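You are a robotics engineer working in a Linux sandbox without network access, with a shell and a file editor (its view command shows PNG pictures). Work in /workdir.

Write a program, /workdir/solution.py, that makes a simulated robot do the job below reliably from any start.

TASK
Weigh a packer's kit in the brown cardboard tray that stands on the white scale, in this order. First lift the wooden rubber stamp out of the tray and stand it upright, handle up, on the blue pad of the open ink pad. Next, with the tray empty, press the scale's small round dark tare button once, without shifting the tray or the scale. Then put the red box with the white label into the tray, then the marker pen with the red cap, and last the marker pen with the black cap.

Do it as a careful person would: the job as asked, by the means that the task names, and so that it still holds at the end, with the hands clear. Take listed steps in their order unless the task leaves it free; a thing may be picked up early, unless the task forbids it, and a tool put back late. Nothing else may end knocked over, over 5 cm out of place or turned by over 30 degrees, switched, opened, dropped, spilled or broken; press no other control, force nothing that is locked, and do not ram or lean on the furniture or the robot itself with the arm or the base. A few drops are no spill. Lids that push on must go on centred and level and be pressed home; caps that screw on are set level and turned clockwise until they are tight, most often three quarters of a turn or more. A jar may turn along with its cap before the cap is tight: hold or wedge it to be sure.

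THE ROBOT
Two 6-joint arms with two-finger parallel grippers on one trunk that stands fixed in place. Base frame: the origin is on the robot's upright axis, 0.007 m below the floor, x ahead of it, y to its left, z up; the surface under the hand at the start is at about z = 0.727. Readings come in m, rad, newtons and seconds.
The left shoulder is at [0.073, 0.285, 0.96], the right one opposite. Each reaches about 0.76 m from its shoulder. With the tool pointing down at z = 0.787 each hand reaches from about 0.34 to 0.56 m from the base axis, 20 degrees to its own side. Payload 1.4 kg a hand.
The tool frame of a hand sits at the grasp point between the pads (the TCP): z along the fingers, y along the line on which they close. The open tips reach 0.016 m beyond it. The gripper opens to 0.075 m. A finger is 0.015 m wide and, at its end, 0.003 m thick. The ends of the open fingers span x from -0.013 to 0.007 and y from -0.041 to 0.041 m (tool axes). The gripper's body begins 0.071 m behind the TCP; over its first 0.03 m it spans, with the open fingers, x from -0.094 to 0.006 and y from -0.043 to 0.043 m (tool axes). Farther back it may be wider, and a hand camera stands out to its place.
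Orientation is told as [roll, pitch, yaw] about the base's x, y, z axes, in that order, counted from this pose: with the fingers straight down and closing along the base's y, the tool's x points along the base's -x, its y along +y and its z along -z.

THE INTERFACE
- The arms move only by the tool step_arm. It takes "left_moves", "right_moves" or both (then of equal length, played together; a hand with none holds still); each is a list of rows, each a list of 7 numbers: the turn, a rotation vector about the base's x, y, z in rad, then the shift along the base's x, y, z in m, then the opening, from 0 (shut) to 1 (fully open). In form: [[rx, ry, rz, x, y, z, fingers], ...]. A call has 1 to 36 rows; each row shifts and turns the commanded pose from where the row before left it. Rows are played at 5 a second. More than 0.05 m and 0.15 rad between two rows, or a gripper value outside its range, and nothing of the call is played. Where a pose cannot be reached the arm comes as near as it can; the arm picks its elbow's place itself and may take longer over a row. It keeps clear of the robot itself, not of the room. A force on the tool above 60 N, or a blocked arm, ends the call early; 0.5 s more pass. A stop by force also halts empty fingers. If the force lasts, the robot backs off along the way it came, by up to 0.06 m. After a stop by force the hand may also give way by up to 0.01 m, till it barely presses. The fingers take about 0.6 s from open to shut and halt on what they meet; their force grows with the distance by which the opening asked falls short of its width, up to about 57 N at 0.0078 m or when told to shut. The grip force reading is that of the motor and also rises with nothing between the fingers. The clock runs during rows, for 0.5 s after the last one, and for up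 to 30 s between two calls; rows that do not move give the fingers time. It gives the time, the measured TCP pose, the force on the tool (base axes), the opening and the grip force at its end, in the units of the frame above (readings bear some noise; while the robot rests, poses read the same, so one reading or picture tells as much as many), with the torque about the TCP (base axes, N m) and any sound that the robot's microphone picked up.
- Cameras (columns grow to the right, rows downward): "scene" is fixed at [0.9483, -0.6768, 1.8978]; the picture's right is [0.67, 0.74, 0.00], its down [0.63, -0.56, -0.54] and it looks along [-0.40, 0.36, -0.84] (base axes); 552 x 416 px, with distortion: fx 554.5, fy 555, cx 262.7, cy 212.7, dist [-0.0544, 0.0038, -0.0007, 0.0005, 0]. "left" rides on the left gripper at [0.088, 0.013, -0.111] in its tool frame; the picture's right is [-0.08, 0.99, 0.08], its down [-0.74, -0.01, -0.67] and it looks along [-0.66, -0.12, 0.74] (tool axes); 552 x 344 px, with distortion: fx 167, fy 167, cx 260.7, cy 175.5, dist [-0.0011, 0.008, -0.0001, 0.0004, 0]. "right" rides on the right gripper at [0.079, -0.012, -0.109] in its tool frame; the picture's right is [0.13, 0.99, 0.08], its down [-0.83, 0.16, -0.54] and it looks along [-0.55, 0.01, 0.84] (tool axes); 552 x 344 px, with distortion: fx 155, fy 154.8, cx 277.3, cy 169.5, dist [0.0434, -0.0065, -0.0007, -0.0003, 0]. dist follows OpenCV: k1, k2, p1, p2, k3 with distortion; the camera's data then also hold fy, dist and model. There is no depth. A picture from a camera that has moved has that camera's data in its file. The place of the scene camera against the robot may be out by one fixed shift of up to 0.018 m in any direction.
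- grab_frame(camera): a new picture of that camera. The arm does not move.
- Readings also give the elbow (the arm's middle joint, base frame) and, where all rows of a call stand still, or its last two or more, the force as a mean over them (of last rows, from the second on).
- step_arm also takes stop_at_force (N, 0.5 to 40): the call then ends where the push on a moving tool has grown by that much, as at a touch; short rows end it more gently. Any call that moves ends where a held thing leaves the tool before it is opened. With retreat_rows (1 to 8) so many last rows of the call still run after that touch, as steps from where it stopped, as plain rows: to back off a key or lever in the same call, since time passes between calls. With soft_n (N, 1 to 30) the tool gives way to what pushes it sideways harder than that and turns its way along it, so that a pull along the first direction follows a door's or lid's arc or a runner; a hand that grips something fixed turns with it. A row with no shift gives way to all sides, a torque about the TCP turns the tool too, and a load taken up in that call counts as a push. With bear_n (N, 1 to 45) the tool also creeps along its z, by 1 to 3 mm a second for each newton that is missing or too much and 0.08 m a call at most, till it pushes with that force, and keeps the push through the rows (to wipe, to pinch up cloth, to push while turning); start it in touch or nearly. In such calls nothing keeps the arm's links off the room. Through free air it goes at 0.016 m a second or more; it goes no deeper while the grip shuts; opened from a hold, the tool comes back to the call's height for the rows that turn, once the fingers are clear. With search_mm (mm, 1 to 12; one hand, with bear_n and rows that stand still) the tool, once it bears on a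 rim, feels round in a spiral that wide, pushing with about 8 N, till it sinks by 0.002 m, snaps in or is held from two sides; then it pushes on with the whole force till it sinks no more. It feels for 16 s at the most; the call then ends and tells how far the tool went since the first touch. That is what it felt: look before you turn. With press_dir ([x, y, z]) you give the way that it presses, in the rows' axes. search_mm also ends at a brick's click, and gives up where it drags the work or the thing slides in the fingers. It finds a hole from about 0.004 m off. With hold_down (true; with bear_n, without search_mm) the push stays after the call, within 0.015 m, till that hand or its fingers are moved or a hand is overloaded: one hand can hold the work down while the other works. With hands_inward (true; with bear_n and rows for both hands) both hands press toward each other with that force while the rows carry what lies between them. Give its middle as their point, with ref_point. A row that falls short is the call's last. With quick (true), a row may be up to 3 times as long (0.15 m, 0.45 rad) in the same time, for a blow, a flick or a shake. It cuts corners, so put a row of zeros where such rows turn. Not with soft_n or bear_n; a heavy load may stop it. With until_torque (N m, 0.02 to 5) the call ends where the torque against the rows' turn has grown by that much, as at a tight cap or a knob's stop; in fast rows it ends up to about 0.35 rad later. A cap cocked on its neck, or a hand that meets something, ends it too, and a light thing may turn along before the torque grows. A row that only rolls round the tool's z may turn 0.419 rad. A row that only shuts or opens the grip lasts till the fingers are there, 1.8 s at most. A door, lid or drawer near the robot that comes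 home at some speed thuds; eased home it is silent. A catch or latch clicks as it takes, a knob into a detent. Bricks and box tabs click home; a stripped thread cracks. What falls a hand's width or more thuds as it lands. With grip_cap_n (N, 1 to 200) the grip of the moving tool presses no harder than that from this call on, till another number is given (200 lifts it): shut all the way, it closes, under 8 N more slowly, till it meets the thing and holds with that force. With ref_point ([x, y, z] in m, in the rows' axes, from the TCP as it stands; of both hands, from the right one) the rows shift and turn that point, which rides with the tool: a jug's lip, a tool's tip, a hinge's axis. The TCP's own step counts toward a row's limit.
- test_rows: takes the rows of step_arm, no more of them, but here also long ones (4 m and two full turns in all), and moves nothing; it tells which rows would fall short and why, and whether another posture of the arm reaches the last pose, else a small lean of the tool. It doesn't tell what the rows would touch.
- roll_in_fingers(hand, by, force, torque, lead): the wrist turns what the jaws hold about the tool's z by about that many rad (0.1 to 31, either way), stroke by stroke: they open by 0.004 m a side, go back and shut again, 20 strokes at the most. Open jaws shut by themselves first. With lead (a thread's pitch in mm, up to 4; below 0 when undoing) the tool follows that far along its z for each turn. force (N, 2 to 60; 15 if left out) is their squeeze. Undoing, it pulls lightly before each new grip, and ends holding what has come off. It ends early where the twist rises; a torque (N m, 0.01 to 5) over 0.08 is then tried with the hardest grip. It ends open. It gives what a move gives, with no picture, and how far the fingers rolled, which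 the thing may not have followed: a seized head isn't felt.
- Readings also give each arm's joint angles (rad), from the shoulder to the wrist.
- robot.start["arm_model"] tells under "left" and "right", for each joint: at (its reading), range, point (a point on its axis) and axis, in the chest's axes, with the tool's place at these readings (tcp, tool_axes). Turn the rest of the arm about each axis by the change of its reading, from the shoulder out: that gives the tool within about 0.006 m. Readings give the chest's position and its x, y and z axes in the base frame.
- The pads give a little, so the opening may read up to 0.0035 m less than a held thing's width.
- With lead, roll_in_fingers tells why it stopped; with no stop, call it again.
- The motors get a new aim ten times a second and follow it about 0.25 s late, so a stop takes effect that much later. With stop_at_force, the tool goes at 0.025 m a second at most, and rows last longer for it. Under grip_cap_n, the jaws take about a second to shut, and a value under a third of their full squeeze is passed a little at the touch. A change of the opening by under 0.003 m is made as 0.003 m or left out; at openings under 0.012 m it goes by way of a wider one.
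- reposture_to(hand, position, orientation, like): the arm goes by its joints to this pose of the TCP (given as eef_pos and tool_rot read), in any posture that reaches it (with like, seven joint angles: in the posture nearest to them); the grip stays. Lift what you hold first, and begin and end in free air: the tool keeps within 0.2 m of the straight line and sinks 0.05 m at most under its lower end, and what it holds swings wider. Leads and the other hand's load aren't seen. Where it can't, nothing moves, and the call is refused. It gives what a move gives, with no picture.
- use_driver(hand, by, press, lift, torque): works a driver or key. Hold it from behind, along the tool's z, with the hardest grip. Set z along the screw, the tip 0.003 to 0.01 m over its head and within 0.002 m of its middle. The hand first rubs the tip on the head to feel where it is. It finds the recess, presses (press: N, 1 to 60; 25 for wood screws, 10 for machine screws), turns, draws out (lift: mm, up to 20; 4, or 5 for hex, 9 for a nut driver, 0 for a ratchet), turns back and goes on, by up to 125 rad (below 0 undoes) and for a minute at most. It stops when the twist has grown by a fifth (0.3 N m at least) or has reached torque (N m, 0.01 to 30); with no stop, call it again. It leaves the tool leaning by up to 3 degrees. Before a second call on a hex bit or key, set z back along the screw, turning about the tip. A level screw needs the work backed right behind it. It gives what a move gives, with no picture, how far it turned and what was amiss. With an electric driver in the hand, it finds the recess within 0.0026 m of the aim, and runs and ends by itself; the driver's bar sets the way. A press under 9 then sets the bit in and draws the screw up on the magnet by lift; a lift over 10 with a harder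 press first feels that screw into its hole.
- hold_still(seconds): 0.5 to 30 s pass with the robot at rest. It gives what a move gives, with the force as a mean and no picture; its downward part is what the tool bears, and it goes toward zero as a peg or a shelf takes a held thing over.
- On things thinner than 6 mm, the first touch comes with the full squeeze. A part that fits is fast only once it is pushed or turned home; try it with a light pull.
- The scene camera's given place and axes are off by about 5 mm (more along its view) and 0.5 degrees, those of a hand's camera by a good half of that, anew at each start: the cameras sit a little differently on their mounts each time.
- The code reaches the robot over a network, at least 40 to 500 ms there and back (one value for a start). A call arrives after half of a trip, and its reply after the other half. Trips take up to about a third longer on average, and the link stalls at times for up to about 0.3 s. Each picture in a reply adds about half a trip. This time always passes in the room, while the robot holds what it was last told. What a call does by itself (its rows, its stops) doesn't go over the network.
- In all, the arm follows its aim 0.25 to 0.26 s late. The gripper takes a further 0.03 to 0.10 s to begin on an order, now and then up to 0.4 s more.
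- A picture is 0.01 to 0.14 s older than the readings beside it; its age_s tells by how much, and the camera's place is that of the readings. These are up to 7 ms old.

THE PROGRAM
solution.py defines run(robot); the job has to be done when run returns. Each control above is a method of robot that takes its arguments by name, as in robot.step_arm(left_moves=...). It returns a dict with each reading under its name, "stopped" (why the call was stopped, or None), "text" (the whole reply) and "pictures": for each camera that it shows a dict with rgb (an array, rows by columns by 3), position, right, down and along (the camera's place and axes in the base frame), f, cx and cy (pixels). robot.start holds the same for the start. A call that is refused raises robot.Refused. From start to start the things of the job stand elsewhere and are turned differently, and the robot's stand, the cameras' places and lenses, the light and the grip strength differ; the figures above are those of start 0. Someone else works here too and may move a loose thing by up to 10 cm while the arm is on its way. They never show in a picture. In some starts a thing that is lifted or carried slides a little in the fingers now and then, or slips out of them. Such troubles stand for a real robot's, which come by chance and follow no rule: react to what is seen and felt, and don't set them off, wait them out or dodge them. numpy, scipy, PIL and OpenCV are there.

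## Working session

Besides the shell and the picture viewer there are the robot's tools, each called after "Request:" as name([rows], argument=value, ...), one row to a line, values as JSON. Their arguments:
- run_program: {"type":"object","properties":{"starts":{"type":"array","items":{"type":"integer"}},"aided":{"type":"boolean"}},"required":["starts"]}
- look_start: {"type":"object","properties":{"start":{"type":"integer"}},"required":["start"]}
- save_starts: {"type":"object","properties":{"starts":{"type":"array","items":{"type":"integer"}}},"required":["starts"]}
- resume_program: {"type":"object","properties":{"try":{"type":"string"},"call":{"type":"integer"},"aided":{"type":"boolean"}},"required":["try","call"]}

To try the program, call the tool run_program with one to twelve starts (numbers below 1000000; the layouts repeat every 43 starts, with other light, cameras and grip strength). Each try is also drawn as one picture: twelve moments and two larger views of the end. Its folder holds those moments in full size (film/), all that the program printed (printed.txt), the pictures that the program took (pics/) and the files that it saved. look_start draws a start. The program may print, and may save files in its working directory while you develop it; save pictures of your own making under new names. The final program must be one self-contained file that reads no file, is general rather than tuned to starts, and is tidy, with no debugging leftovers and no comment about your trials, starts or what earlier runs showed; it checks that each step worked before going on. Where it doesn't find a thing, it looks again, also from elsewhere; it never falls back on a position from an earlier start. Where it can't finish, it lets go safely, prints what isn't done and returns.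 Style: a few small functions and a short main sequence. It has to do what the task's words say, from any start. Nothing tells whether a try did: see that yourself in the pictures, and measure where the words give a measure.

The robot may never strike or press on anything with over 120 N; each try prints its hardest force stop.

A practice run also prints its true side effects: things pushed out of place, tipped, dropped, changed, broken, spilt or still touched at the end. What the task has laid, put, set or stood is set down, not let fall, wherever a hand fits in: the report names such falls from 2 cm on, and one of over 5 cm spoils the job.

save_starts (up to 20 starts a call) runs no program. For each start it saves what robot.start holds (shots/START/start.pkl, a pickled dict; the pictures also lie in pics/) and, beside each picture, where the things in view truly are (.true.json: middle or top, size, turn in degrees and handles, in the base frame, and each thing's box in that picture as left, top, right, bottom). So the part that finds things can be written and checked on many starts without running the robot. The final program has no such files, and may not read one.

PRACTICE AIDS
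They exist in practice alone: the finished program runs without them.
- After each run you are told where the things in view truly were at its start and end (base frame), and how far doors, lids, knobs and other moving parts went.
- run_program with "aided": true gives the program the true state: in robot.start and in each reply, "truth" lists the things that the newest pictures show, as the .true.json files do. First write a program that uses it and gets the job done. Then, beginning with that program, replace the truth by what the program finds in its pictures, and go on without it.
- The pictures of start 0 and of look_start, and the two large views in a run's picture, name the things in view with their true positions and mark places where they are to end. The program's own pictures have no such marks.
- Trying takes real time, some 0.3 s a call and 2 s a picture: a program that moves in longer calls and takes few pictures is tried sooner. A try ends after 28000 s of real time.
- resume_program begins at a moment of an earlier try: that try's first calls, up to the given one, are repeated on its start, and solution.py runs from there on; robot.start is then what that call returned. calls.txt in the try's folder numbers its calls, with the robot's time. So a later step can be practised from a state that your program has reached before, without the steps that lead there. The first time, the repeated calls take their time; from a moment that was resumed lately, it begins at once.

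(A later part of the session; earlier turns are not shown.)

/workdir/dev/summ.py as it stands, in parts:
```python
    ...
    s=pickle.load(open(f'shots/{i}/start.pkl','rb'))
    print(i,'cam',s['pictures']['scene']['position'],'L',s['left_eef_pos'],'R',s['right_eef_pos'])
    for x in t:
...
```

```bash
cd /workdir; ls runs/004_start0 runs/004_start0/pics | head -30; head -62 runs/004_start0/printed.txt | cut -c1-900; head -5 runs/004_start0/calls.txt | cut -c1-300
```

```text
runs/004_start0:
calls.txt
film
film.png
log.pkl
pics
printed.txt
solution.py

runs/004_start0/pics:
000_left.json
000_left.png
000_right.json
000_right.png
000_scene.json
000_scene.png
002_right.json
002_right.png
026_right.json
026_right.png
027_scene.json
027_scene.png
029_right.json
029_right.png
030_scene.json
030_scene.png
033_right.json
033_right.png
034_scene.json
034_scene.png
right [ 0.35 -0.3   0.92] [0, 0, 0] err [-3.8  1.3  0.7] [0.4 0.  0. ] [-4.7, 1.1, -0.8] None 1.8 []
time_s: 1.8
left_eef_pos: [0.2717, -0.0092, 0.9893]
left_tool_rot: [-0.011, 0.002, -0.002]
left_force: [0.3, -0.1, 0.2]
left_mean force: [0.06, -0.13, -0.02]
left_wrist_torque: [-0.01, 0.02, 0.01]
left_finger_gap: 0.0749
left_grip_force: 0.2
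left_joint angles: [0.876, 0.518, 0.0, 1.133, 1.484, 1.562, 0.874]
left_elbow: [0.1561, 0.184, 1.1888]
right_eef_pos: [0.3462, -0.2987, 0.9207]
right_tool_rot: [0.007, 0.0, 0.0]
right_force: [-4.7, 1.1, -0.8]
right_mean force: [-4.79, 0.74, -1.47]
right_wrist_torque: [0.03, 0.05, 0.01]
right_finger_gap: 0.0749
right_grip_force: 0.1
right_joint angles: [0.0, 0.244, 0.0, 1.787, 1.11, 1.564, 0.002]
right_elbow: [0.1442, -0.3, 1.2159]
right joints allow a turn about the tool's z of: [2.094, -2.094]
chest position: [0.0001, 0.0001, 0.9599]
chest axes: [[1.0, 0.0, 0.0], [0.0, 1.0, 0.0], [0.0, 0.0, 1.0]]
taken
{'stopped': None, 'text': 'right hand would fall short: row 2 (row 2: joint 4 at its end (1 is at the shoulder); short by 0.248 m and 0.0 rad; no clear posture reaches the last pose from here)', 'right hand would fall short': 'row 2 (row 2: joint 4 at its end (1 is at the shoulder); short by 0.248 m and 0.0 rad; no clear posture reaches the last pose from here)', 'truth': [{'name': 'rubber stamp', 'centre': [0.422, -0.249, 0.788], 'size': [0.062, 0.032, 0.078], 'yaw': 85.0, 'tilt': 0, 'foot_top_z': [0.749, 0.827], 'handles': [[0.422, -0.249, 0.81]]}, {'name': 'ink pad', 'top': [0.493, -0.004, 0.741], 'size': [0.096, 0.058], 'yaw': 35.0}, {'name': 'packing scale tare button', 'centre': [0.306, -0.295, 0.746], 'handles': [[0.306, -0.295, 0.747]], 'moves': 'slides', 'axis': [0.0, 0.0, -1.0], 'now': -0.0, 'shut_open': [0.0, 0.002]}, {'name': 'sealed box of zip bags', 'centre': [0.337, -0.469
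right [ 0.35 -0.3   0.92] [0, 0, 0] err [-3.8  1.3  0.7] [0.4 0.  0. ] [-3.5, 1.2, -0.7] None 3.5 []
right [ 0.35 -0.3   0.92] [0, 0, 0] err [-3.8  1.3  0.7] [0.4 0.  0. ] [-3.4, 0.7, -1.3] None 4.8 []
right [ 0.35  -0.299  0.92 ] [0, 0, 0] err [-3.7  0.6  0.7] [0.4 0.  0. ] [-3.9, -0.3, -1.3] None 6.1 []
right [ 0.35  -0.298  0.92 ] [0, 0, 0] err [-3.8  0.4  0.7] [0.4 0.  0.1] [-3.7, -0.8, -0.2] None 7.4 []
right [ 0.35  -0.297  0.92 ] [0, 0, 0] err [-3.1  0.2  0.4] [0.4 0.  0.1] [-4.3, -0.8, -1.8] None 8.7 []
right [ 0.35  -0.296  0.92 ] [0, 0, 0] err [-3.1 -0.8  0.4] [0.4 0.  0.1] [-3.9, -0.1, -0.5] None 10.0 []
right [ 0.35  -0.295  0.92 ] [0, 0, 0] err [-3.2 -0.6  0.4] [0.4 0.  0. ] [-2.9, -0.8, -0.8] None 11.3 []
right [ 0.35  -0.294  0.92 ] [0, 0, 0] err [-3.  -0.8  0.5] [0.4 0.  0.1] [-3.2, -0.1, -0.3] None 12.6 []
right [ 0.35  -0.295  0.92 ] [0, 0, 0] err [-3.   0.1  0.4] [0.4 0.  0.1] [-2.9, -0.9, -0.2] None 13.9 []
right [ 0.35  -0.296  0.92 ] [0, 0, 0] err [-2.5  0.7  0.3] [0.4 0.  0. ] [-3.7, -0.3, -0.7] None 15.2 []
right [ 0.35  -0.297  0.92 ] [0, 0, 0] err [-2.3  0.9  0.4] [ 0.4 -0.  -0.1] [-3.3, 0.0, -0.5] None 16.4 []
right [ 0.35  -0.298  0.92 ] [0, 0, 0] err [-2.1  1.4  0.3] [ 0.4 -0.1 -0.1] [-3.4, 0.2, -0.1] None 17.8 []
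right [ 0.35  -0.299  0.92 ] [0, 0, 0] err [-2.   1.7  0.3] [ 0.4 -0.1  0. ] [-1.8, 0.6, -0.3] None 19.1 []
right [ 0.35 -0.3   0.92] [0, 0, 0] err [-2.1  1.8  0.2] [ 0.4 -0.1 -0.1] [-3.5, 0.3, -0.2] None 20.4 []
right [ 0.35  -0.301  0.92 ] [0, 0, 0] err [-1.6  1.3  0.3] [ 0.4 -0.1 -0.1] [-2.6, 0.6, -0.1] None 21.7 []
right [ 0.35  -0.302  0.92 ] [0, 0, 0] err [-1.6  2.   0.3] [ 0.4 -0.1 -0.1] [-3.6, -0.4, 0.0] None 22.9 []
right [ 0.35  -0.303  0.92 ] [0, 0, 0] err [-1.7  1.9  0.3] [ 0.4 -0.1  0. ] [-2.4, 0.8, -0.6] None 24.2 []
right [ 0.42 -0.25  0.88] [0, 0, 0] err [-1.9 -1.2  1.6] [ 0.5 -0.2  0.1] [-6.4, -1.2, 0.3] None 26.1 []
right [ 0.42 -0.25  0.88] [0, 0, 80] err [-0.5 -0.9 -3.6] [-0.   0.4 -0.5] [4.2, 0.8, -0.1] None 30.1 []
right [ 0.42 -0.25  0.88] [0, 0, -80] err [ 0.   2.2 -2.9] [-0.1  0.6  0.3] [4.7, -0.7, 0.3] None 36.6 []
right [ 0.5  -0.25  0.88] [0, 0, 0] err [ 0.6 -2.4  3.2] [-0.  -0.3 -0.4] [-7.5, -0.9, -1.4] None 40.6 []
right [ 0.337 -0.469  0.82 ] [0, 0, 52] err [ 0.9  1.2 -2.2] [-0.   0.5 -0.1] [4.4, -1.3, -1.2] None 44.2 []
right [ 0.337 -0.469  0.8  ] [0, 0, 52] err [ 4.5 -0.7  5.6] [-0.5 -0.8 -0.1] [0.2, 0.2, 1.7] None 46.0 []
right [ 0.337 -0.469  0.88 ] [0, 0, 0] err [-0.8  1.7 -5. ] [0.4 0.8 0.5] [-0.8, 0.4, -1.5] None 49.2 []
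right [ 0.58 -0.45  0.8 ] [0, -25, 0] err [-1.1 -3.1  4.8] [-0.5 -0.3 -0.1] [-5.4, 0.9, 0.2] None 52.6 []
right [ 0.5  -0.45  0.9 ] [0, 0, 0] err [13.  -1.7 -6.2] [-0.5 -4.5 -0.3] [-11.9, 3.7, -3.8] None 54.9 []
right [ 0.306 -0.295  0.86 ] [0, 0, 0] err [ 4.6  0.2 -7.9] [ 0.3 -1.6  0. ] [2.3, -1.2, -0.5] None 58.3 []
right [ 0.45 -0.2   0.98] [0, 0, 0] err [ 2.6  0.  -5.2] [ 0.3 -2.3  0.1] [-6.0, -2.0, -3.2] None 61.5 []
left [ 0.42 -0.02  0.88] [0, 0, -90] err [-29.2   0.7  24.3] [-0.8 -0.2 16.5] [-2.0, 1.9, -0.1] None 64.6 []
right [ 0.45 -0.2   0.98] [0, 0, -90] err [ -0.3   2.1 -10.9] [-1.6  0.8 28.8] [4.4, 1.1, 1.9] None 68.0 []
right [ 0.45 -0.2   0.98] [0, 0, -90] err [ -0.5   1.9 -10.9] [-1.6  0.9 28.5] [1.9, 0.4, 0.7] None 70.3 []
1 1.8 s step_arm
2 2.0 s grab_frame
3 2.2 s test_rows
4 3.5 s step_arm
5 4.8 s step_arm
```

View /workdir/runs/004_start0/film.png

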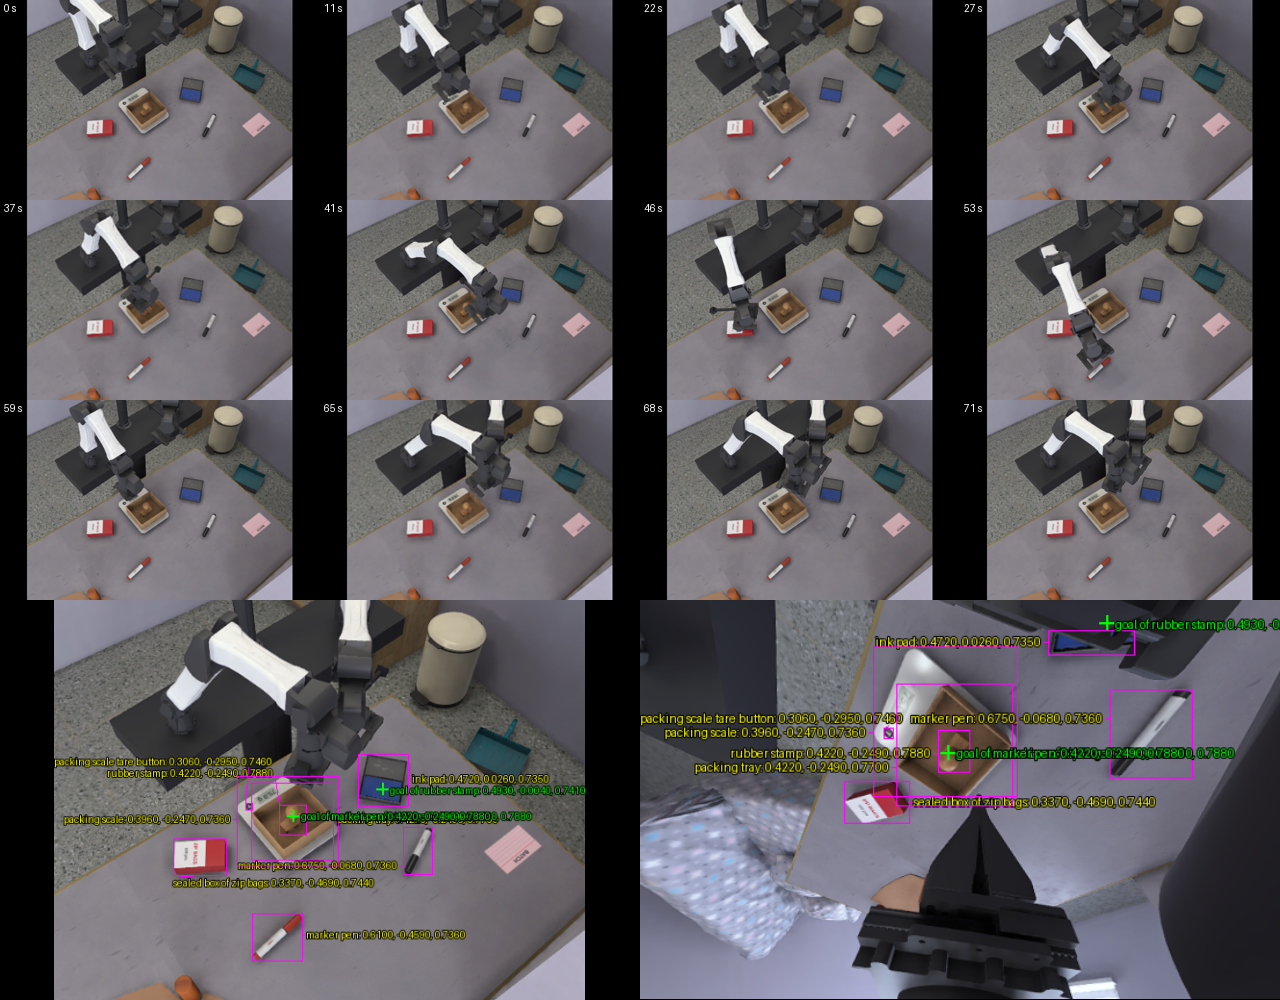

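```bash
cd /workdir; ls runs/004_start0/pics/*.png | xargs -n1 basename | tr '\n' ' '; cat > dev/tile.py <<'E'
import cv2,numpy as np,sys
def tile(ims,cols,out,s=1.0):
    ims=[cv2.resize(i,None,fx=s,fy=s,interpolation=cv2.INTER_CUBIC if s>1 else cv2.INTER_AREA) if s!=1 else i for i in ims]
    h=max(i.shape[0] for i in ims); w=max(i.shape[1] for i in ims)
    rows=-(-len(ims)//cols); o=np.zeros((rows*h,cols*w,3),np.uint8)
    for k,i in enumerate(ims): o[k//cols*h:k//cols*h+i.shape[0],k%cols*w:k%cols*w+i.shape[1]]=i
    cv2.imwrite(out,o)
if __name__=='__main__':
    ims=[]
    for f in sys.argv[3:]:
        i=cv2.imread(f); cv2.putText(i,f.split('/')[-1][:-4],(4,14),0,0.45,(0,255,255),1); ims.append(i)
    tile(ims,int(sys.argv[1]),'view/t.png',float(sys.argv[2]))
E
cd runs/004_start0/pics; F=$(ls *right.png | sed -n '3p;4p;8p;10p;12p'; ls *left.png | sed -n 2p); cd /workdir; python3 dev/tile.py 2 1.4 $(for f in $F; do echo runs/004_start0/pics/$f; done)
```

```text
000_left.png 000_right.png 000_scene.png 002_right.png 026_right.png 027_scene.png 029_right.png 030_scene.png 033_right.png 034_scene.png 036_right.png 037_scene.png 039_right.png 040_scene.png 042_right.png 043_scene.png 045_right.png 046_scene.png 048_right.png 049_scene.png 051_right.png 052_scene.png 054_right.png 055_scene.png 059_left.png 060_scene.png 062_left.png 063_scene.png 065_left.png 066_scene.png 
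```

View /workdir/view/t.png

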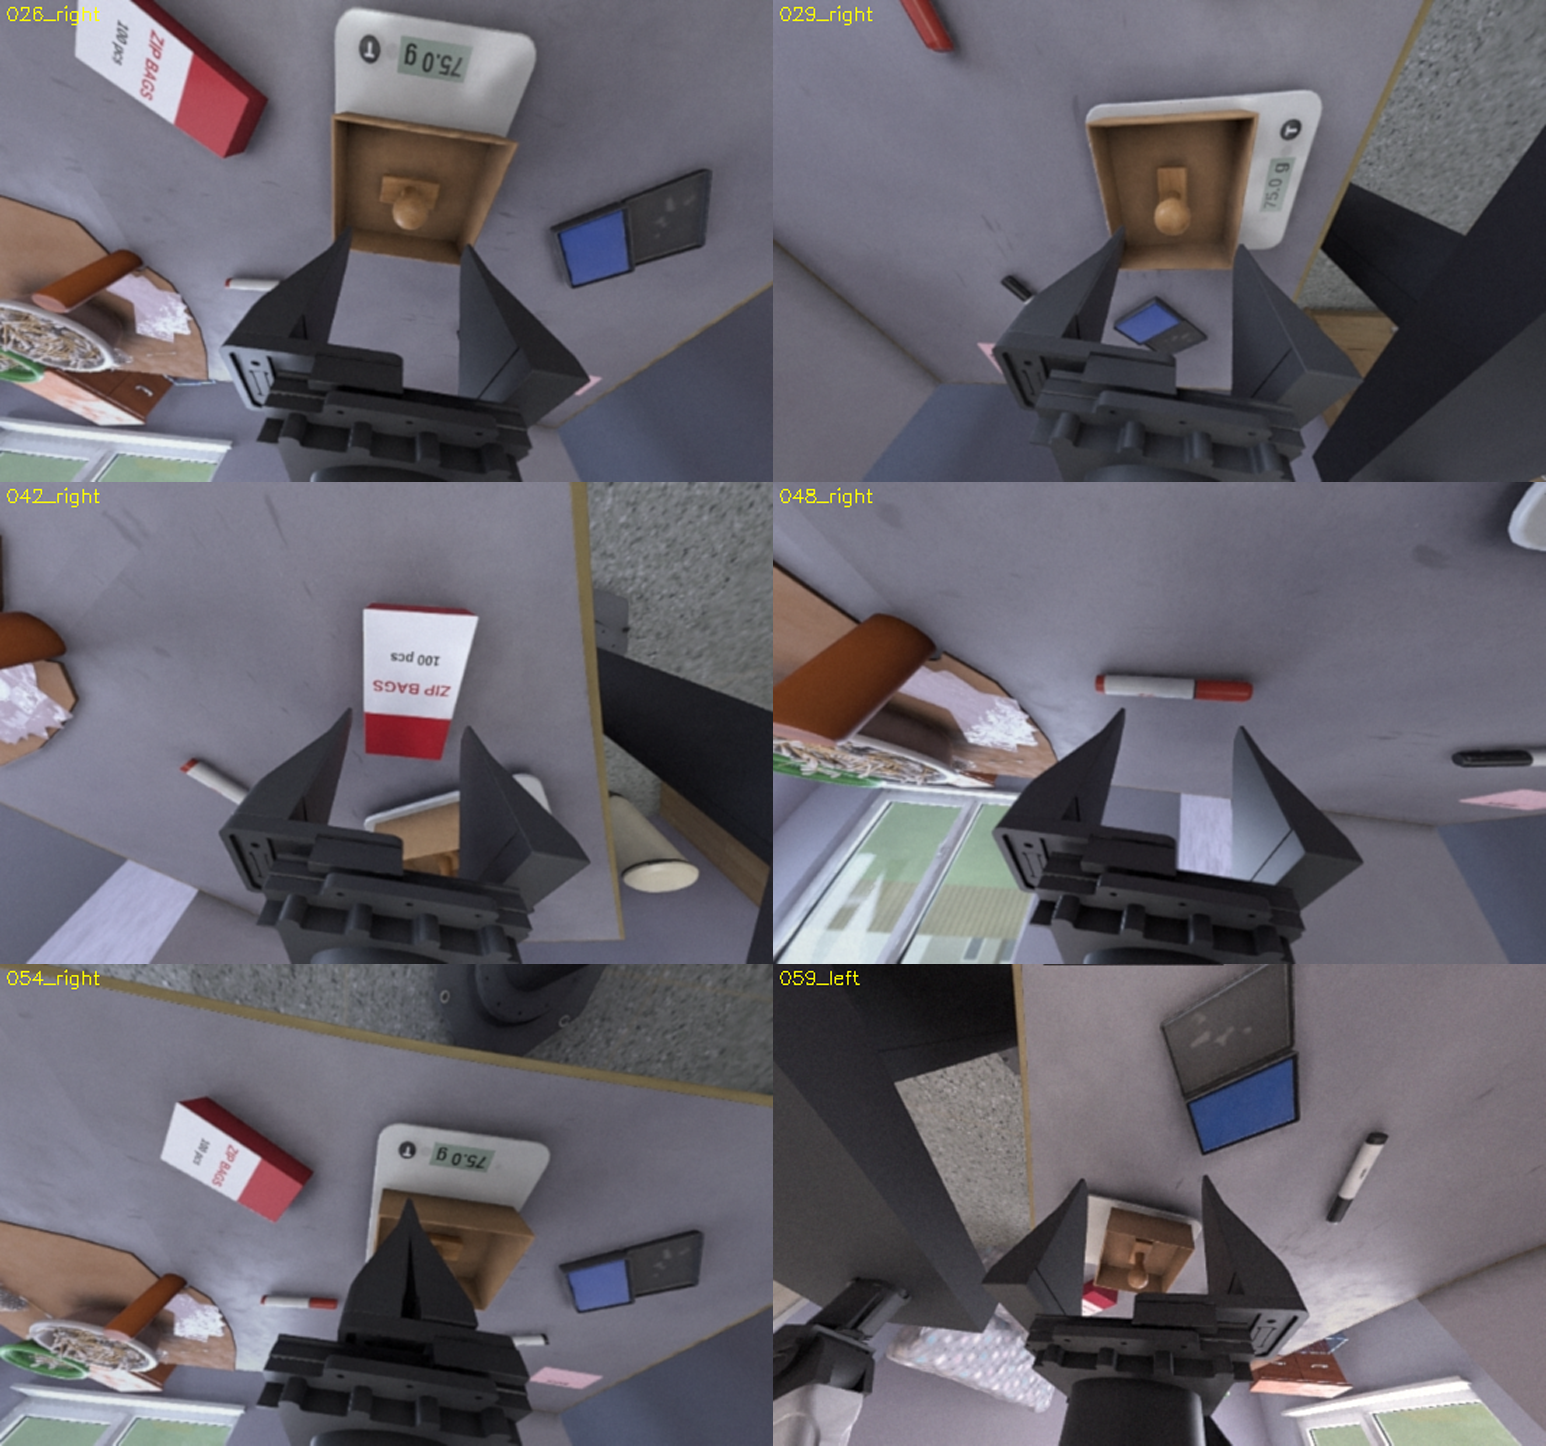

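```bash
cd /workdir; cat > dev/exphead.py <<'E'
import numpy as np, pickle
from scipy.spatial.transform import Rotation as Rot
DOWN=np.diag([-1.,1,-1])
LOG=[]
np.set_printoptions(suppress=True,precision=4)
def pose(r,h): return np.array(r[h+'_eef_pos']), Rot.from_euler('xyz',r[h+'_tool_rot']).as_matrix()@DOWN
class X:
    def __init__(s,robot): s.robot=robot; s.r=robot.start; LOG.append(('start',None,robot.start))
    def go(s,h,p,rpy,g=1,v=0.03,**k):
        p=np.array(p,float); R=Rot.from_euler('xyz',rpy,degrees=True).as_matrix()@DOWN
        c=pose(s.r,h)
        dp=p-c[0]; dr=Rot.from_matrix(R@c[1].T).as_rotvec()
        n=min(34,int(max(np.linalg.norm(dp)/v,np.linalg.norm(dr)/0.12))+1)
        r=s.r=s.robot.step_arm(**{h+'_moves':[[*(dr/n),*(dp/n),g]]*n+[[0]*6+[g]]*2},**k)
        q,Q=pose(r,h)
        print(h,p,rpy,'err',np.round((q-p)*1000,1),np.round(Rot.from_matrix(Q@R.T).as_rotvec(degrees=True),1),r[h+'_force'],r[h+'_finger_gap'],r['stopped'],r['time_s'])
        LOG.append(('go',(h,p,R),r))
        return r
    def rows(s,h,rows,**k):
        r=s.r=s.robot.step_arm(**{h+'_moves':rows},**k)
        print(' rows',k,r[h+'_eef_pos'],r[h+'_tool_rot'],r[h+'_force'],r.get(h+'_mean force'),r[h+'_finger_gap'],r[h+'_grip_force'],r['stopped'],r['time_s'],[(a,b) for a,b in r.items() if not a.startswith(('left_','right_','chest','time','text','pic','truth','stopped')) and 'allow' not in a])
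        LOG.append(('rows',(h,rows),r)); return r
    def look(s,*cs):
        for c in cs:
            r=s.robot.grab_frame(camera=c); LOG.append(('look',(c,s.r),r))
        return r
    def save(s): pickle.dump(LOG,open('log.pkl','wb'))
E
cat dev/exphead.py - > solution.py <<'E'
def run(robot):
    x=X(robot)
    x.go('right',[0.25,-0.45,0.95],[0,0,0])
    for g in (1,0):
      for a in (-100,-60,-20,20,60,100):
        x.go('left',[0.42,0.3,0.88],[0,0,a],g); x.look('scene','left')
    x.save()
E
```

```text
(no output)
```

Request:
run_program(starts=[19], aided=true)

```text
start 19: the program ran to its end; ended at 41 s after 37 calls; force stops 0; side effects: none; picture: runs/005_start19/film.png
truly, at the start (base frame, m): rubber stamp middle [0.451, 0.035, 0.787], turned 83.0 degrees; ink pad top [0.475, 0.256, 0.74], turned 96.0 degrees; packing scale tare button middle [0.333, -0.007, 0.745], slid to -0.0 (shut 0.0, open 0.002); sealed box of zip bags middle [0.357, -0.164, 0.743], turned -139.0 degrees; packing tray middle [0.451, 0.035, 0.769], turned 83.0 degrees; marker pen middle [0.656, -0.267, 0.735], turned 145.0 degrees; marker pen middle [0.679, 0.101, 0.735], turned -159.0 degrees; packing scale middle [0.425, 0.038, 0.735], turned -97.0 degrees; ink pad middle [0.439, 0.253, 0.734], turned 96.0 degrees
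truly, at the end (base frame, m): rubber stamp middle [0.451, 0.035, 0.787], turned 83.0 degrees; ink pad top [0.475, 0.256, 0.74], turned 96.0 degrees; packing scale tare button middle [0.333, -0.007, 0.745], slid to -0.0 (shut 0.0, open 0.002); sealed box of zip bags middle [0.357, -0.164, 0.743], turned -139.0 degrees; packing tray middle [0.451, 0.035, 0.769], turned 83.0 degrees; marker pen middle [0.656, -0.267, 0.735], turned 145.0 degrees; marker pen middle [0.679, 0.101, 0.735], turned -159.0 degrees; ink pad middle [0.439, 0.253, 0.734], turned 96.0 degrees; packing scale middle [0.425, 0.038, 0.735], turned -97.0 degrees
truly, parts that move: packing scale tare button slides from 0 (shut) to 2 (open) mm: -0 at the start, -0 to -0 on the way, -0 at the end
right [ 0.25 -0.45  0.95] [0, 0, 0] err [-2.7  0.7  0.2] [-0.1  0.4 -0.1] [-2.4, 1.0, -2.2] 0.0749 None 3.2
left [0.42 0.3  0.88] [0, 0, -100] err [ 2.7 -0.5  2.5] [ 0.  -0.6  0.2] [-0.9, -0.1, 1.3] 0.0749 None 7.3
left [0.42 0.3  0.88] [0, 0, -60] err [-2.6  0.  -1.5] [ 0.   0.2 -0.8] [-3.9, 0.5, -0.1] 0.0749 None 10.2
left [0.42 0.3  0.88] [0, 0, -20] err [-0.7  0.5  1.2] [-0.3 -0.3  0.1] [-4.3, 0.2, -0.1] 0.0749 None 13.1
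left [0.42 0.3  0.88] [0, 0, 20] err [2.  0.1 0.3] [-0.2 -0.3 -0. ] [0.4, -0.2, -0.1] 0.0749 None 16.0
left [0.42 0.3  0.88] [0, 0, 60] err [-1.5 -0.8 -4.7] [-0.2  0.8 -0.1] [3.7, 0.2, -0.6] 0.0749 None 18.8
left [0.42 0.3  0.88] [0, 0, 100] err [ 0.7 -0.3  0.6] [-0.1  0.1 -0.1] [4.8, 0.9, 0.7] 0.0749 None 21.7
left [0.42 0.3  0.88] [0, 0, -100] err [0.3 2.9 1.1] [  -0.4    0.6 -136.2] [2.4, 1.0, 0.5] 0.0 None 23.8
left [0.42 0.3  0.88] [0, 0, -60] err [0.4 3.2 1.1] [  -0.7    0.4 -176. ] [2.0, 0.7, -0.8] 0.0 None 25.3
left [0.42 0.3  0.88] [0, 0, -20] err [1.4 0.7 1.1] [-0.4  0.3  0.6] [0.2, 0.8, 1.2] 0.0 None 31.2
left [0.42 0.3  0.88] [0, 0, 20] err [-0.3 -1.6 -1.2] [-0.2  0.5 -1.1] [2.3, -0.1, 0.7] 0.0 None 34.1
left [0.42 0.3  0.88] [0, 0, 60] err [-1.3 -1.3 -2.3] [0.1 0.5 0.2] [3.9, 0.4, -0.4] 0.0 None 37.1
left [0.42 0.3  0.88] [0, 0, 100] err [0.  0.2 1.3] [ 0.3 -0.1  0.1] [4.7, -0.7, -0.3] 0.0 None 39.9
```

```bash
cd /workdir; cat > dev/lib0.py <<'E'
import numpy as np,cv2,pickle,json,sys
from scipy.spatial.transform import Rotation as Rot
sys.path.insert(0,'/workdir/dev')
from tile import tile
np.set_printoptions(suppress=True,precision=4,linewidth=160)
DOWN=np.diag([-1.,1,-1])
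def pose(r,h): return np.array(r[h+'_eef_pos']), Rot.from_euler('xyz',r[h+'_tool_rot']).as_matrix()@DOWN
def proj(p,X):
    R=np.array([p['right'],p['down'],p['along']]); c=(np.asarray(X)-p['position'])@R.T
    x,y=c[...,0]/c[...,2],c[...,1]/c[...,2]; k1,k2,p1,p2,k3=p.get('dist',[0]*5); r2=x*x+y*y
    d=1+r2*(k1+r2*(k2+r2*k3))
    return np.stack([p['f']*(x*d+2*p1*x*y+p2*(r2+2*x*x))+p['cx'],p.get('fy',p['f'])*(y*d+p1*(r2+2*y*y)+2*p2*x*y)+p['cy']],-1)
def warp(p,X,g=1.0):
    u=proj(p,X).astype(np.float32)
    im=cv2.remap(p['rgb'][...,::-1].copy(),u[...,0],u[...,1],cv2.INTER_CUBIC)
    return (255*(im/255.)**g).astype(np.uint8)
E
python3 - <<'E'
import sys; sys.path.insert(0,'dev')
from lib0 import *
L=pickle.load(open('runs/005_start19/log.pkl','rb'))
ims=[]
for k,a,r in L:
    if k=='look' and a[0]=='scene':
        p=r['pictures']['scene']; t,R=pose(a[1],'left')
        v=t-p['position']; v[2]=0; v/=np.linalg.norm(v); e=np.cross(v,[0,0,1])
        s,z=np.meshgrid(np.arange(-110,110,.4)/1000,np.arange(150,-50,-.4)/1000)
        im=warp(p,t+s[...,None]*e+z[...,None]*np.array([0,0,1]),.55)
        for q in range(-100,101,20): cv2.line(im,(int((q+110)/.4),490),(int((q+110)/.4),500),(0,255,255))
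        for q in range(-40,150,20): cv2.line(im,(0,int((150-q)/.4)),(10,int((150-q)/.4)),(0,255,255))
        cv2.drawMarker(im,(275,375),(0,255,0),0,8)
        cv2.putText(im,str(np.round(R.T@(t-p['position']),2)),(5,15),0,.5,(0,255,255))
        ims.append(im)
tile([ims[i] for i in (0,2,3,5,9,11)],3,'view/t.png')
E
```

```text
(no output)
```

View /workdir/view/t.png

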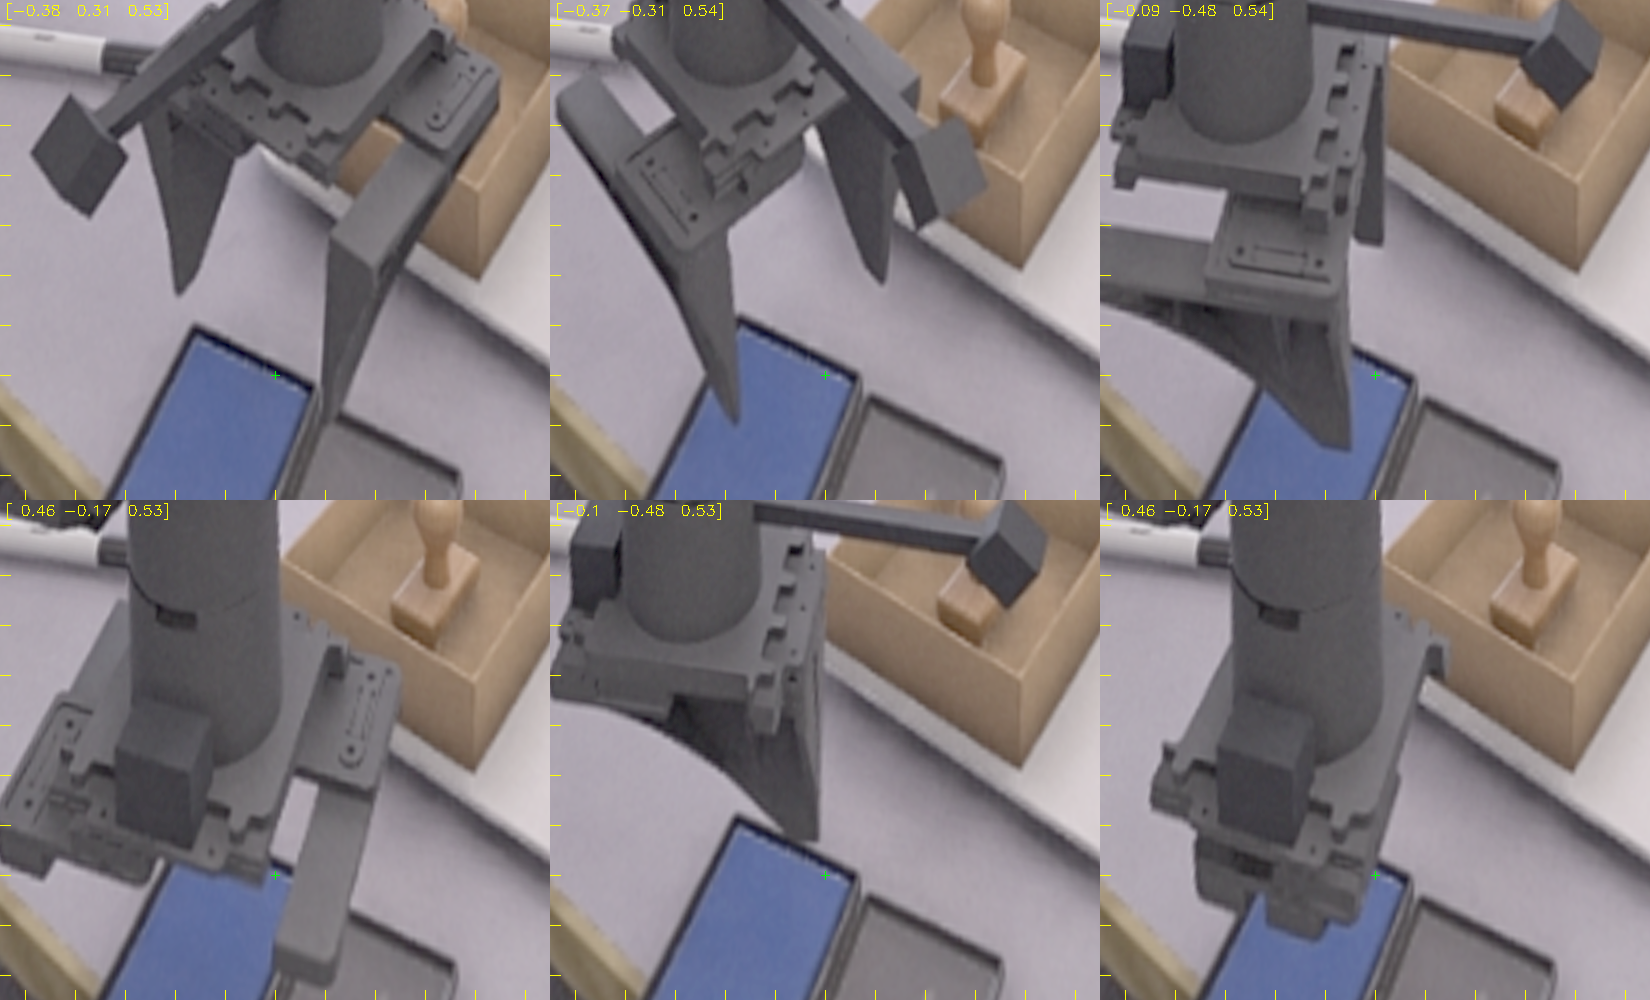

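```bash
cd /workdir; python3 - <<'E'
import sys; sys.path.insert(0,'dev')
from lib0 import *
acc=[[],[],[]]; mounts=[]
y,z=np.meshgrid(np.arange(-95,95,.2)/1000,np.arange(30,-80,-.2)/1000)
x2,z2=np.meshgrid(np.arange(-80,15,.2)/1000,np.arange(30,-80,-.2)/1000)
for i in range(60):
    s=pickle.load(open(f'shots/{i}/start.pkl','rb'))
    for h in ('left','right'):
        t,R=pose(s,h); p=s['pictures'][h]
        mounts.append([*(R.T@(p['position']-t)),*(R.T@p['along']),p['f'],s[h+'_finger_gap']])
        acc[0].append(warp(p,t+np.stack([0*y+.005,y,z],-1)@R.T,.6))
        acc[1].append(warp(p,t+np.stack([x2,0*x2+.0375,z2],-1)@R.T,.6))
        acc[2].append(warp(p,t+np.stack([x2,0*x2-.0375,z2],-1)@R.T,.6))
m=np.array(mounts); print(m.min(0),m.max(0),m.mean(0),sep='\n')
a,b,c=[np.median(q,0).astype(np.uint8) for q in acc]
def grid(a,x0,x1):
    o=a.copy()
    for q in range(-90,91,10):
        if x0<=q<=x1: cv2.line(o,(int((q-x0)/.2),0),(int((q-x0)/.2),600),(0,255,255) if q else (0,0,255))
    for q in range(-70,30,10): cv2.line(o,(0,int((30-q)/.2)),(1000,int((30-q)/.2)),(0,255,255) if q else (0,0,255))
    return cv2.addWeighted(a,.7,o,.3,0)
cv2.imwrite('view/t.png',np.vstack([grid(a,-95,95),np.hstack([grid(b,-80,15),grid(c,-80,15)])]))
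sc=[pickle.load(open(f'shots/{i}/start.pkl','rb'))['pictures']['scene'] for i in range(60)]
print(np.array([p['f'] for p in sc]).round(), set(p['rgb'].shape for p in sc), set(p.get('model') for p in sc))
print([ (sc[i]['position'],sc[i+43]['position']) for i in range(4)])
E
```

```text
[  0.0751  -0.0135  -0.1116  -0.6764  -0.1335   0.7354 149.2      0.0749]
[  0.0897   0.0133  -0.1043  -0.5378   0.1265   0.8402 235.6      0.0751]
[  0.0832   0.      -0.1081  -0.6078  -0.0043   0.7893 184.05     0.075 ]
[554. 506. 404. 435. 484. 424. 470. 408. 466. 430. 422. 528. 466. 475. 391. 452. 406. 524. 398. 552. 485. 400. 554. 376. 507. 479. 404. 398. 434. 554. 422.
 524. 395. 474. 419. 455. 437. 397. 401. 475. 409. 436. 541. 440. 495. 409. 444. 560. 443. 460. 412. 459. 516. 497. 424. 459. 447. 528. 439. 410.] {(416, 552, 3)} {'radial'}
[(array([ 0.9483, -0.6768,  1.8978]), array([1.0079, 0.347 , 1.4443])), (array([0.7994, 0.2876, 1.5818]), array([0.6172, 0.6714, 1.3839])), (array([ 0.8743, -0.166 ,  1.6155]), array([ 0.9312, -0.3482,  1.488 ])), (array([ 0.99  , -0.2244,  1.4319]), array([0.7007, 0.6144, 1.4672]))]
```

View /workdir/view/t.png

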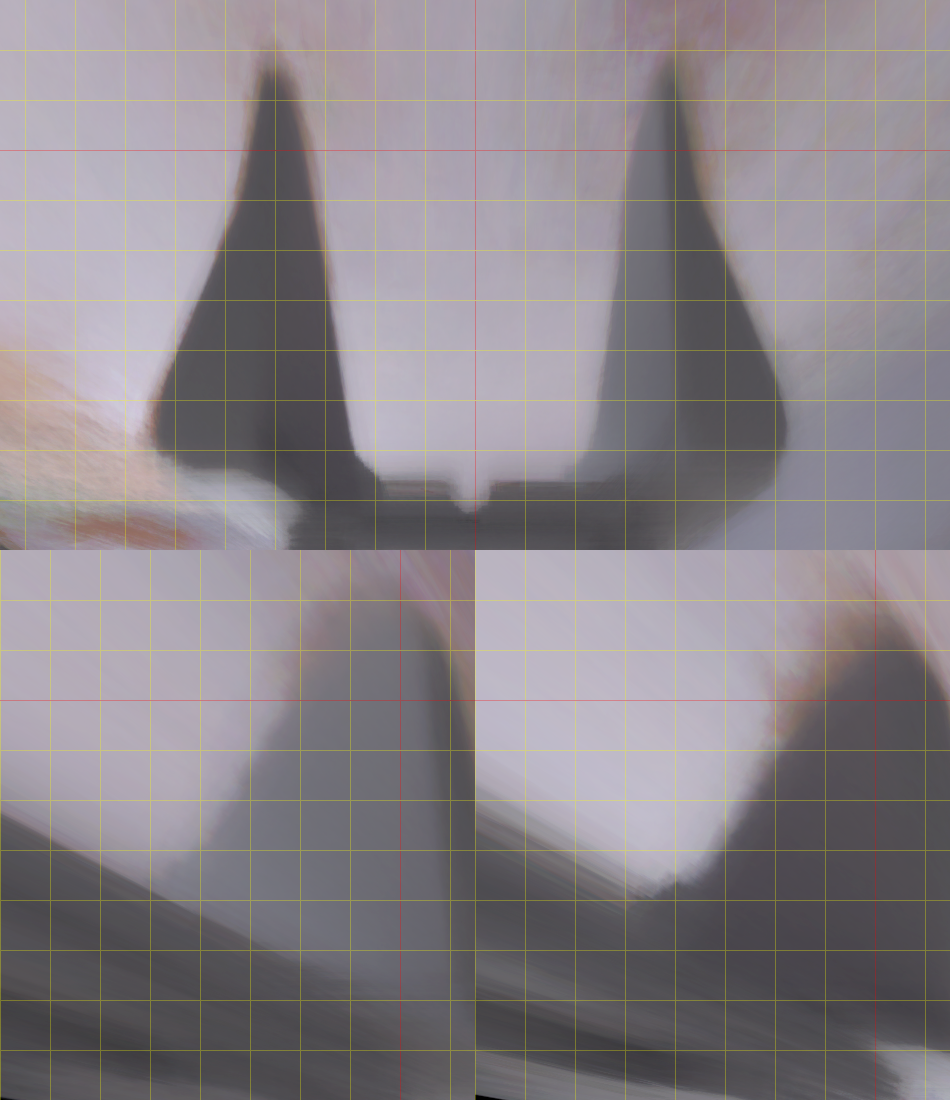

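```bash
cd /workdir; cat >> dev/lib0.py <<'E'
def truth(things):
    o={}; pens=[]
    for x in things:
        n=x['name']
        if n=='packing scale tare button': o['button']=x; continue
        if 'top' in x and n=='ink pad': o['blue']=x; continue
        if n=='marker pen': pens.append(x); continue
        k={'rubber stamp':'stamp','sealed box of zip bags':'box','packing tray':'tray','packing scale':'scale','ink pad':'pad'}.get(n)
        if k: o[k]=x
    for k,x in zip(('red pen','black pen'),pens): o[k]=x
    return o
def shot(i):
    return pickle.load(open(f'/workdir/shots/{i}/start.pkl','rb')), truth(json.load(open(f'/workdir/shots/{i}/pics/000_scene.true.json'))['things'])
E
python3 - <<'E'
import sys; sys.path.insert(0,'dev')
from lib0 import *
out={}
res=.4
for name,zt,W,H in [('scale',.018,110,130),('pad',.014,75,90),('box',.035,55,80),('red pen',.009,85,25),('black pen',.009,85,25)]:
    acc=[]
    for i in range(60):
        s,T=shot(i); p=dict(s['pictures']['scene'])
        # shift by blue centroid
        b=np.array(T['blue']['top']); gx,gy=np.meshgrid(np.arange(-100,101)/1000,np.arange(-100,101)/1000)
        w=warp(p,b+np.stack([gx,gy,0*gx],-1)).astype(float); m=(w[...,0]-w[...,2])>0.3*w[...,0]+10
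        d=np.array([gx[m].mean(),gy[m].mean(),0]); p['position']=p['position']-d
        if name=='scale': print(np.round(d[:2]*1000),end=' ')
        t=T[name]; R=Rot.from_euler('z',t['yaw'],degrees=True).as_matrix(); c=np.array([*t['centre'][:2],t['foot_top_z'][0]+zt])
        x,y=np.meshgrid(np.arange(-W,W,res)/1000,np.arange(H,-H,-res)/1000)
        acc.append(warp(p,c+np.stack([x,y,0*x],-1)@R.T))
    a=np.median(acc,0).astype(np.uint8); o=a.copy()
    for q in range(-130,131,10):
        cv2.line(o,(int((q+W)/res),0),(int((q+W)/res),900),(0,255,255) if q%50 else (0,0,255)); cv2.line(o,(0,int((H-q)/res)),(900,int((H-q)/res)),(0,255,255) if q%50 else (0,0,255))
    out[name]=cv2.addWeighted(a,.75,o,.25,0)
o=np.zeros((650,1250,3),np.uint8)
for k,(x,y) in zip(out,[(0,0),(555,0),(940,0),(555,460),(820,525)]):
    a=out[k]; o[y:y+a.shape[0],x:x+a.shape[1]]=a[:650-y,:1250-x]
o=np.vstack([o,np.zeros((130,1250,3),np.uint8)]); o[652:777,0:425]=out['red pen']; o[652:777,450:875]=out['black pen']; o[455:650,555:]=0
cv2.imwrite('view/t.png',o)
E
```

```text
[-4.  2.] [-15.  -4.] [-10. -10.] [-8.  6.] [-10.  20.] [-26.  16.] [-5. -7.] [1. 8.] [-19.  13.] [13.  6.] [ -3. -13.] [-10.  -4.] [-9.  0.] [ -2. -20.] [8. 3.] [-16.   9.] [-25.   2.] [ 2. -5.] [-5. -2.] [ 21. -17.] [-0. -6.] [-19.  12.] [ 1. -7.] [-8. 16.] [-13.  -0.] [-15.  11.] [-3.  1.] [-6.  8.] [ 8. -6.] [-1. -6.] [-9. -1.] [-10. -13.] [-10.   2.] [ 4. -1.] [-4. 10.] [-4. -4.] [ 1. 26.] [-11.  -2.] [17. 27.] [-13.  11.] [-16.  18.] [-1.  8.] [-2. -5.] [-0.  8.] [-10. -26.] [-14.  -4.] [-0.  4.] [-35.  21.] [-3. -1.] [-6.  7.] [19.  6.] [ 5. 29.] [  1. -18.] [-11.  15.] [-13.  13.] [-3. -2.] [-11.  10.] [ 0. 12.] [ 1. -9.] [-0. -1.] Traceback (most recent call last):
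  File "<stdin>", line 14, in <module>
KeyError: 'pad'
```

View /workdir/view/t.png

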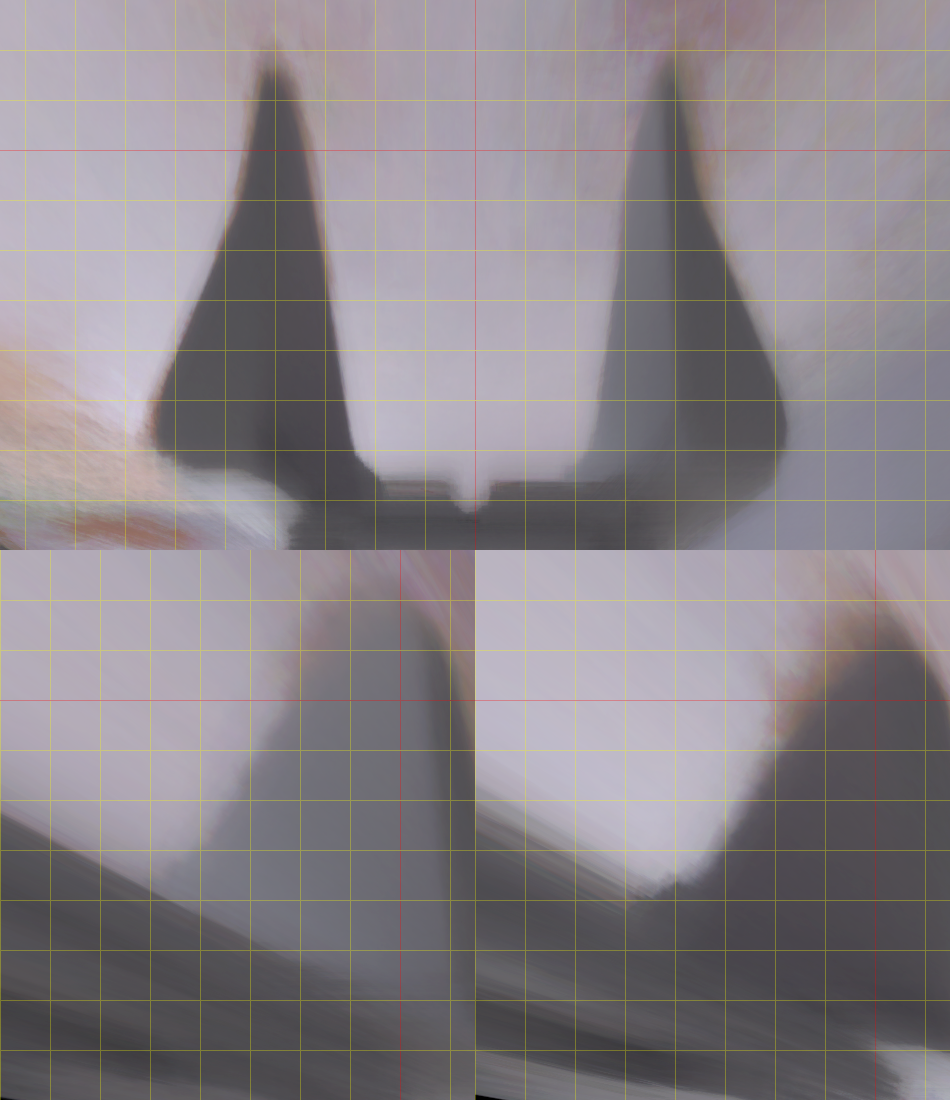

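```bash
cd /workdir; rm view/t.png; python3 - <<'E'
import sys; sys.path.insert(0,'dev')
from lib0 import *
out={}
res=.4
for name,zt,W,H in [('scale',.018,110,130),('pad',.014,75,90),('box',.035,55,80),('red pen',.009,85,25),('black pen',.009,85,25)]:
    acc=[]
    for i in range(60):
        s,T=shot(i); p=dict(s['pictures']['scene'])
        if name not in T: print('missing',i,name); continue
        b=np.array(T['blue']['top']); gx,gy=np.meshgrid(np.arange(-100,101)/1000,np.arange(-100,101)/1000)
        w=warp(p,b+np.stack([gx,gy,0*gx],-1)).astype(float); m=(w[...,0]-w[...,2])>0.3*w[...,0]+10
        d=np.array([gx[m].mean(),gy[m].mean(),0]); p['position']=p['position']-d
        t=T[name]; R=Rot.from_euler('z',t['yaw'],degrees=True).as_matrix(); c=np.array([*t['centre'][:2],t['foot_top_z'][0]+zt])
        x,y=np.meshgrid(np.arange(-W,W,res)/1000,np.arange(H,-H,-res)/1000)
        acc.append(warp(p,c+np.stack([x,y,0*x],-1)@R.T))
    a=np.median(acc,0).astype(np.uint8); o=a.copy()
    for q in range(-130,131,10):
        cv2.line(o,(int((q+W)/res),0),(int((q+W)/res),900),(0,255,255) if q%50 else (0,0,255)); cv2.line(o,(0,int((H-q)/res)),(900,int((H-q)/res)),(0,255,255) if q%50 else (0,0,255))
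    out[name]=cv2.addWeighted(a,.75,o,.25,0)
o=np.zeros((650,1250,3),np.uint8)
for k,(x,y) in zip(out,[(0,0),(555,0),(940,0)]):
    a=out[k]; o[y:y+a.shape[0],x:x+a.shape[1]]=a[:650-y,:1250-x]
o=np.vstack([o,np.zeros((130,1250,3),np.uint8)]); o[652:777,0:425]=out['red pen']; o[652:777,450:875]=out['black pen']; o[455:650,555:]=0
cv2.imwrite('view/t.png',o)
E
```

```text
missing 33 pad
```

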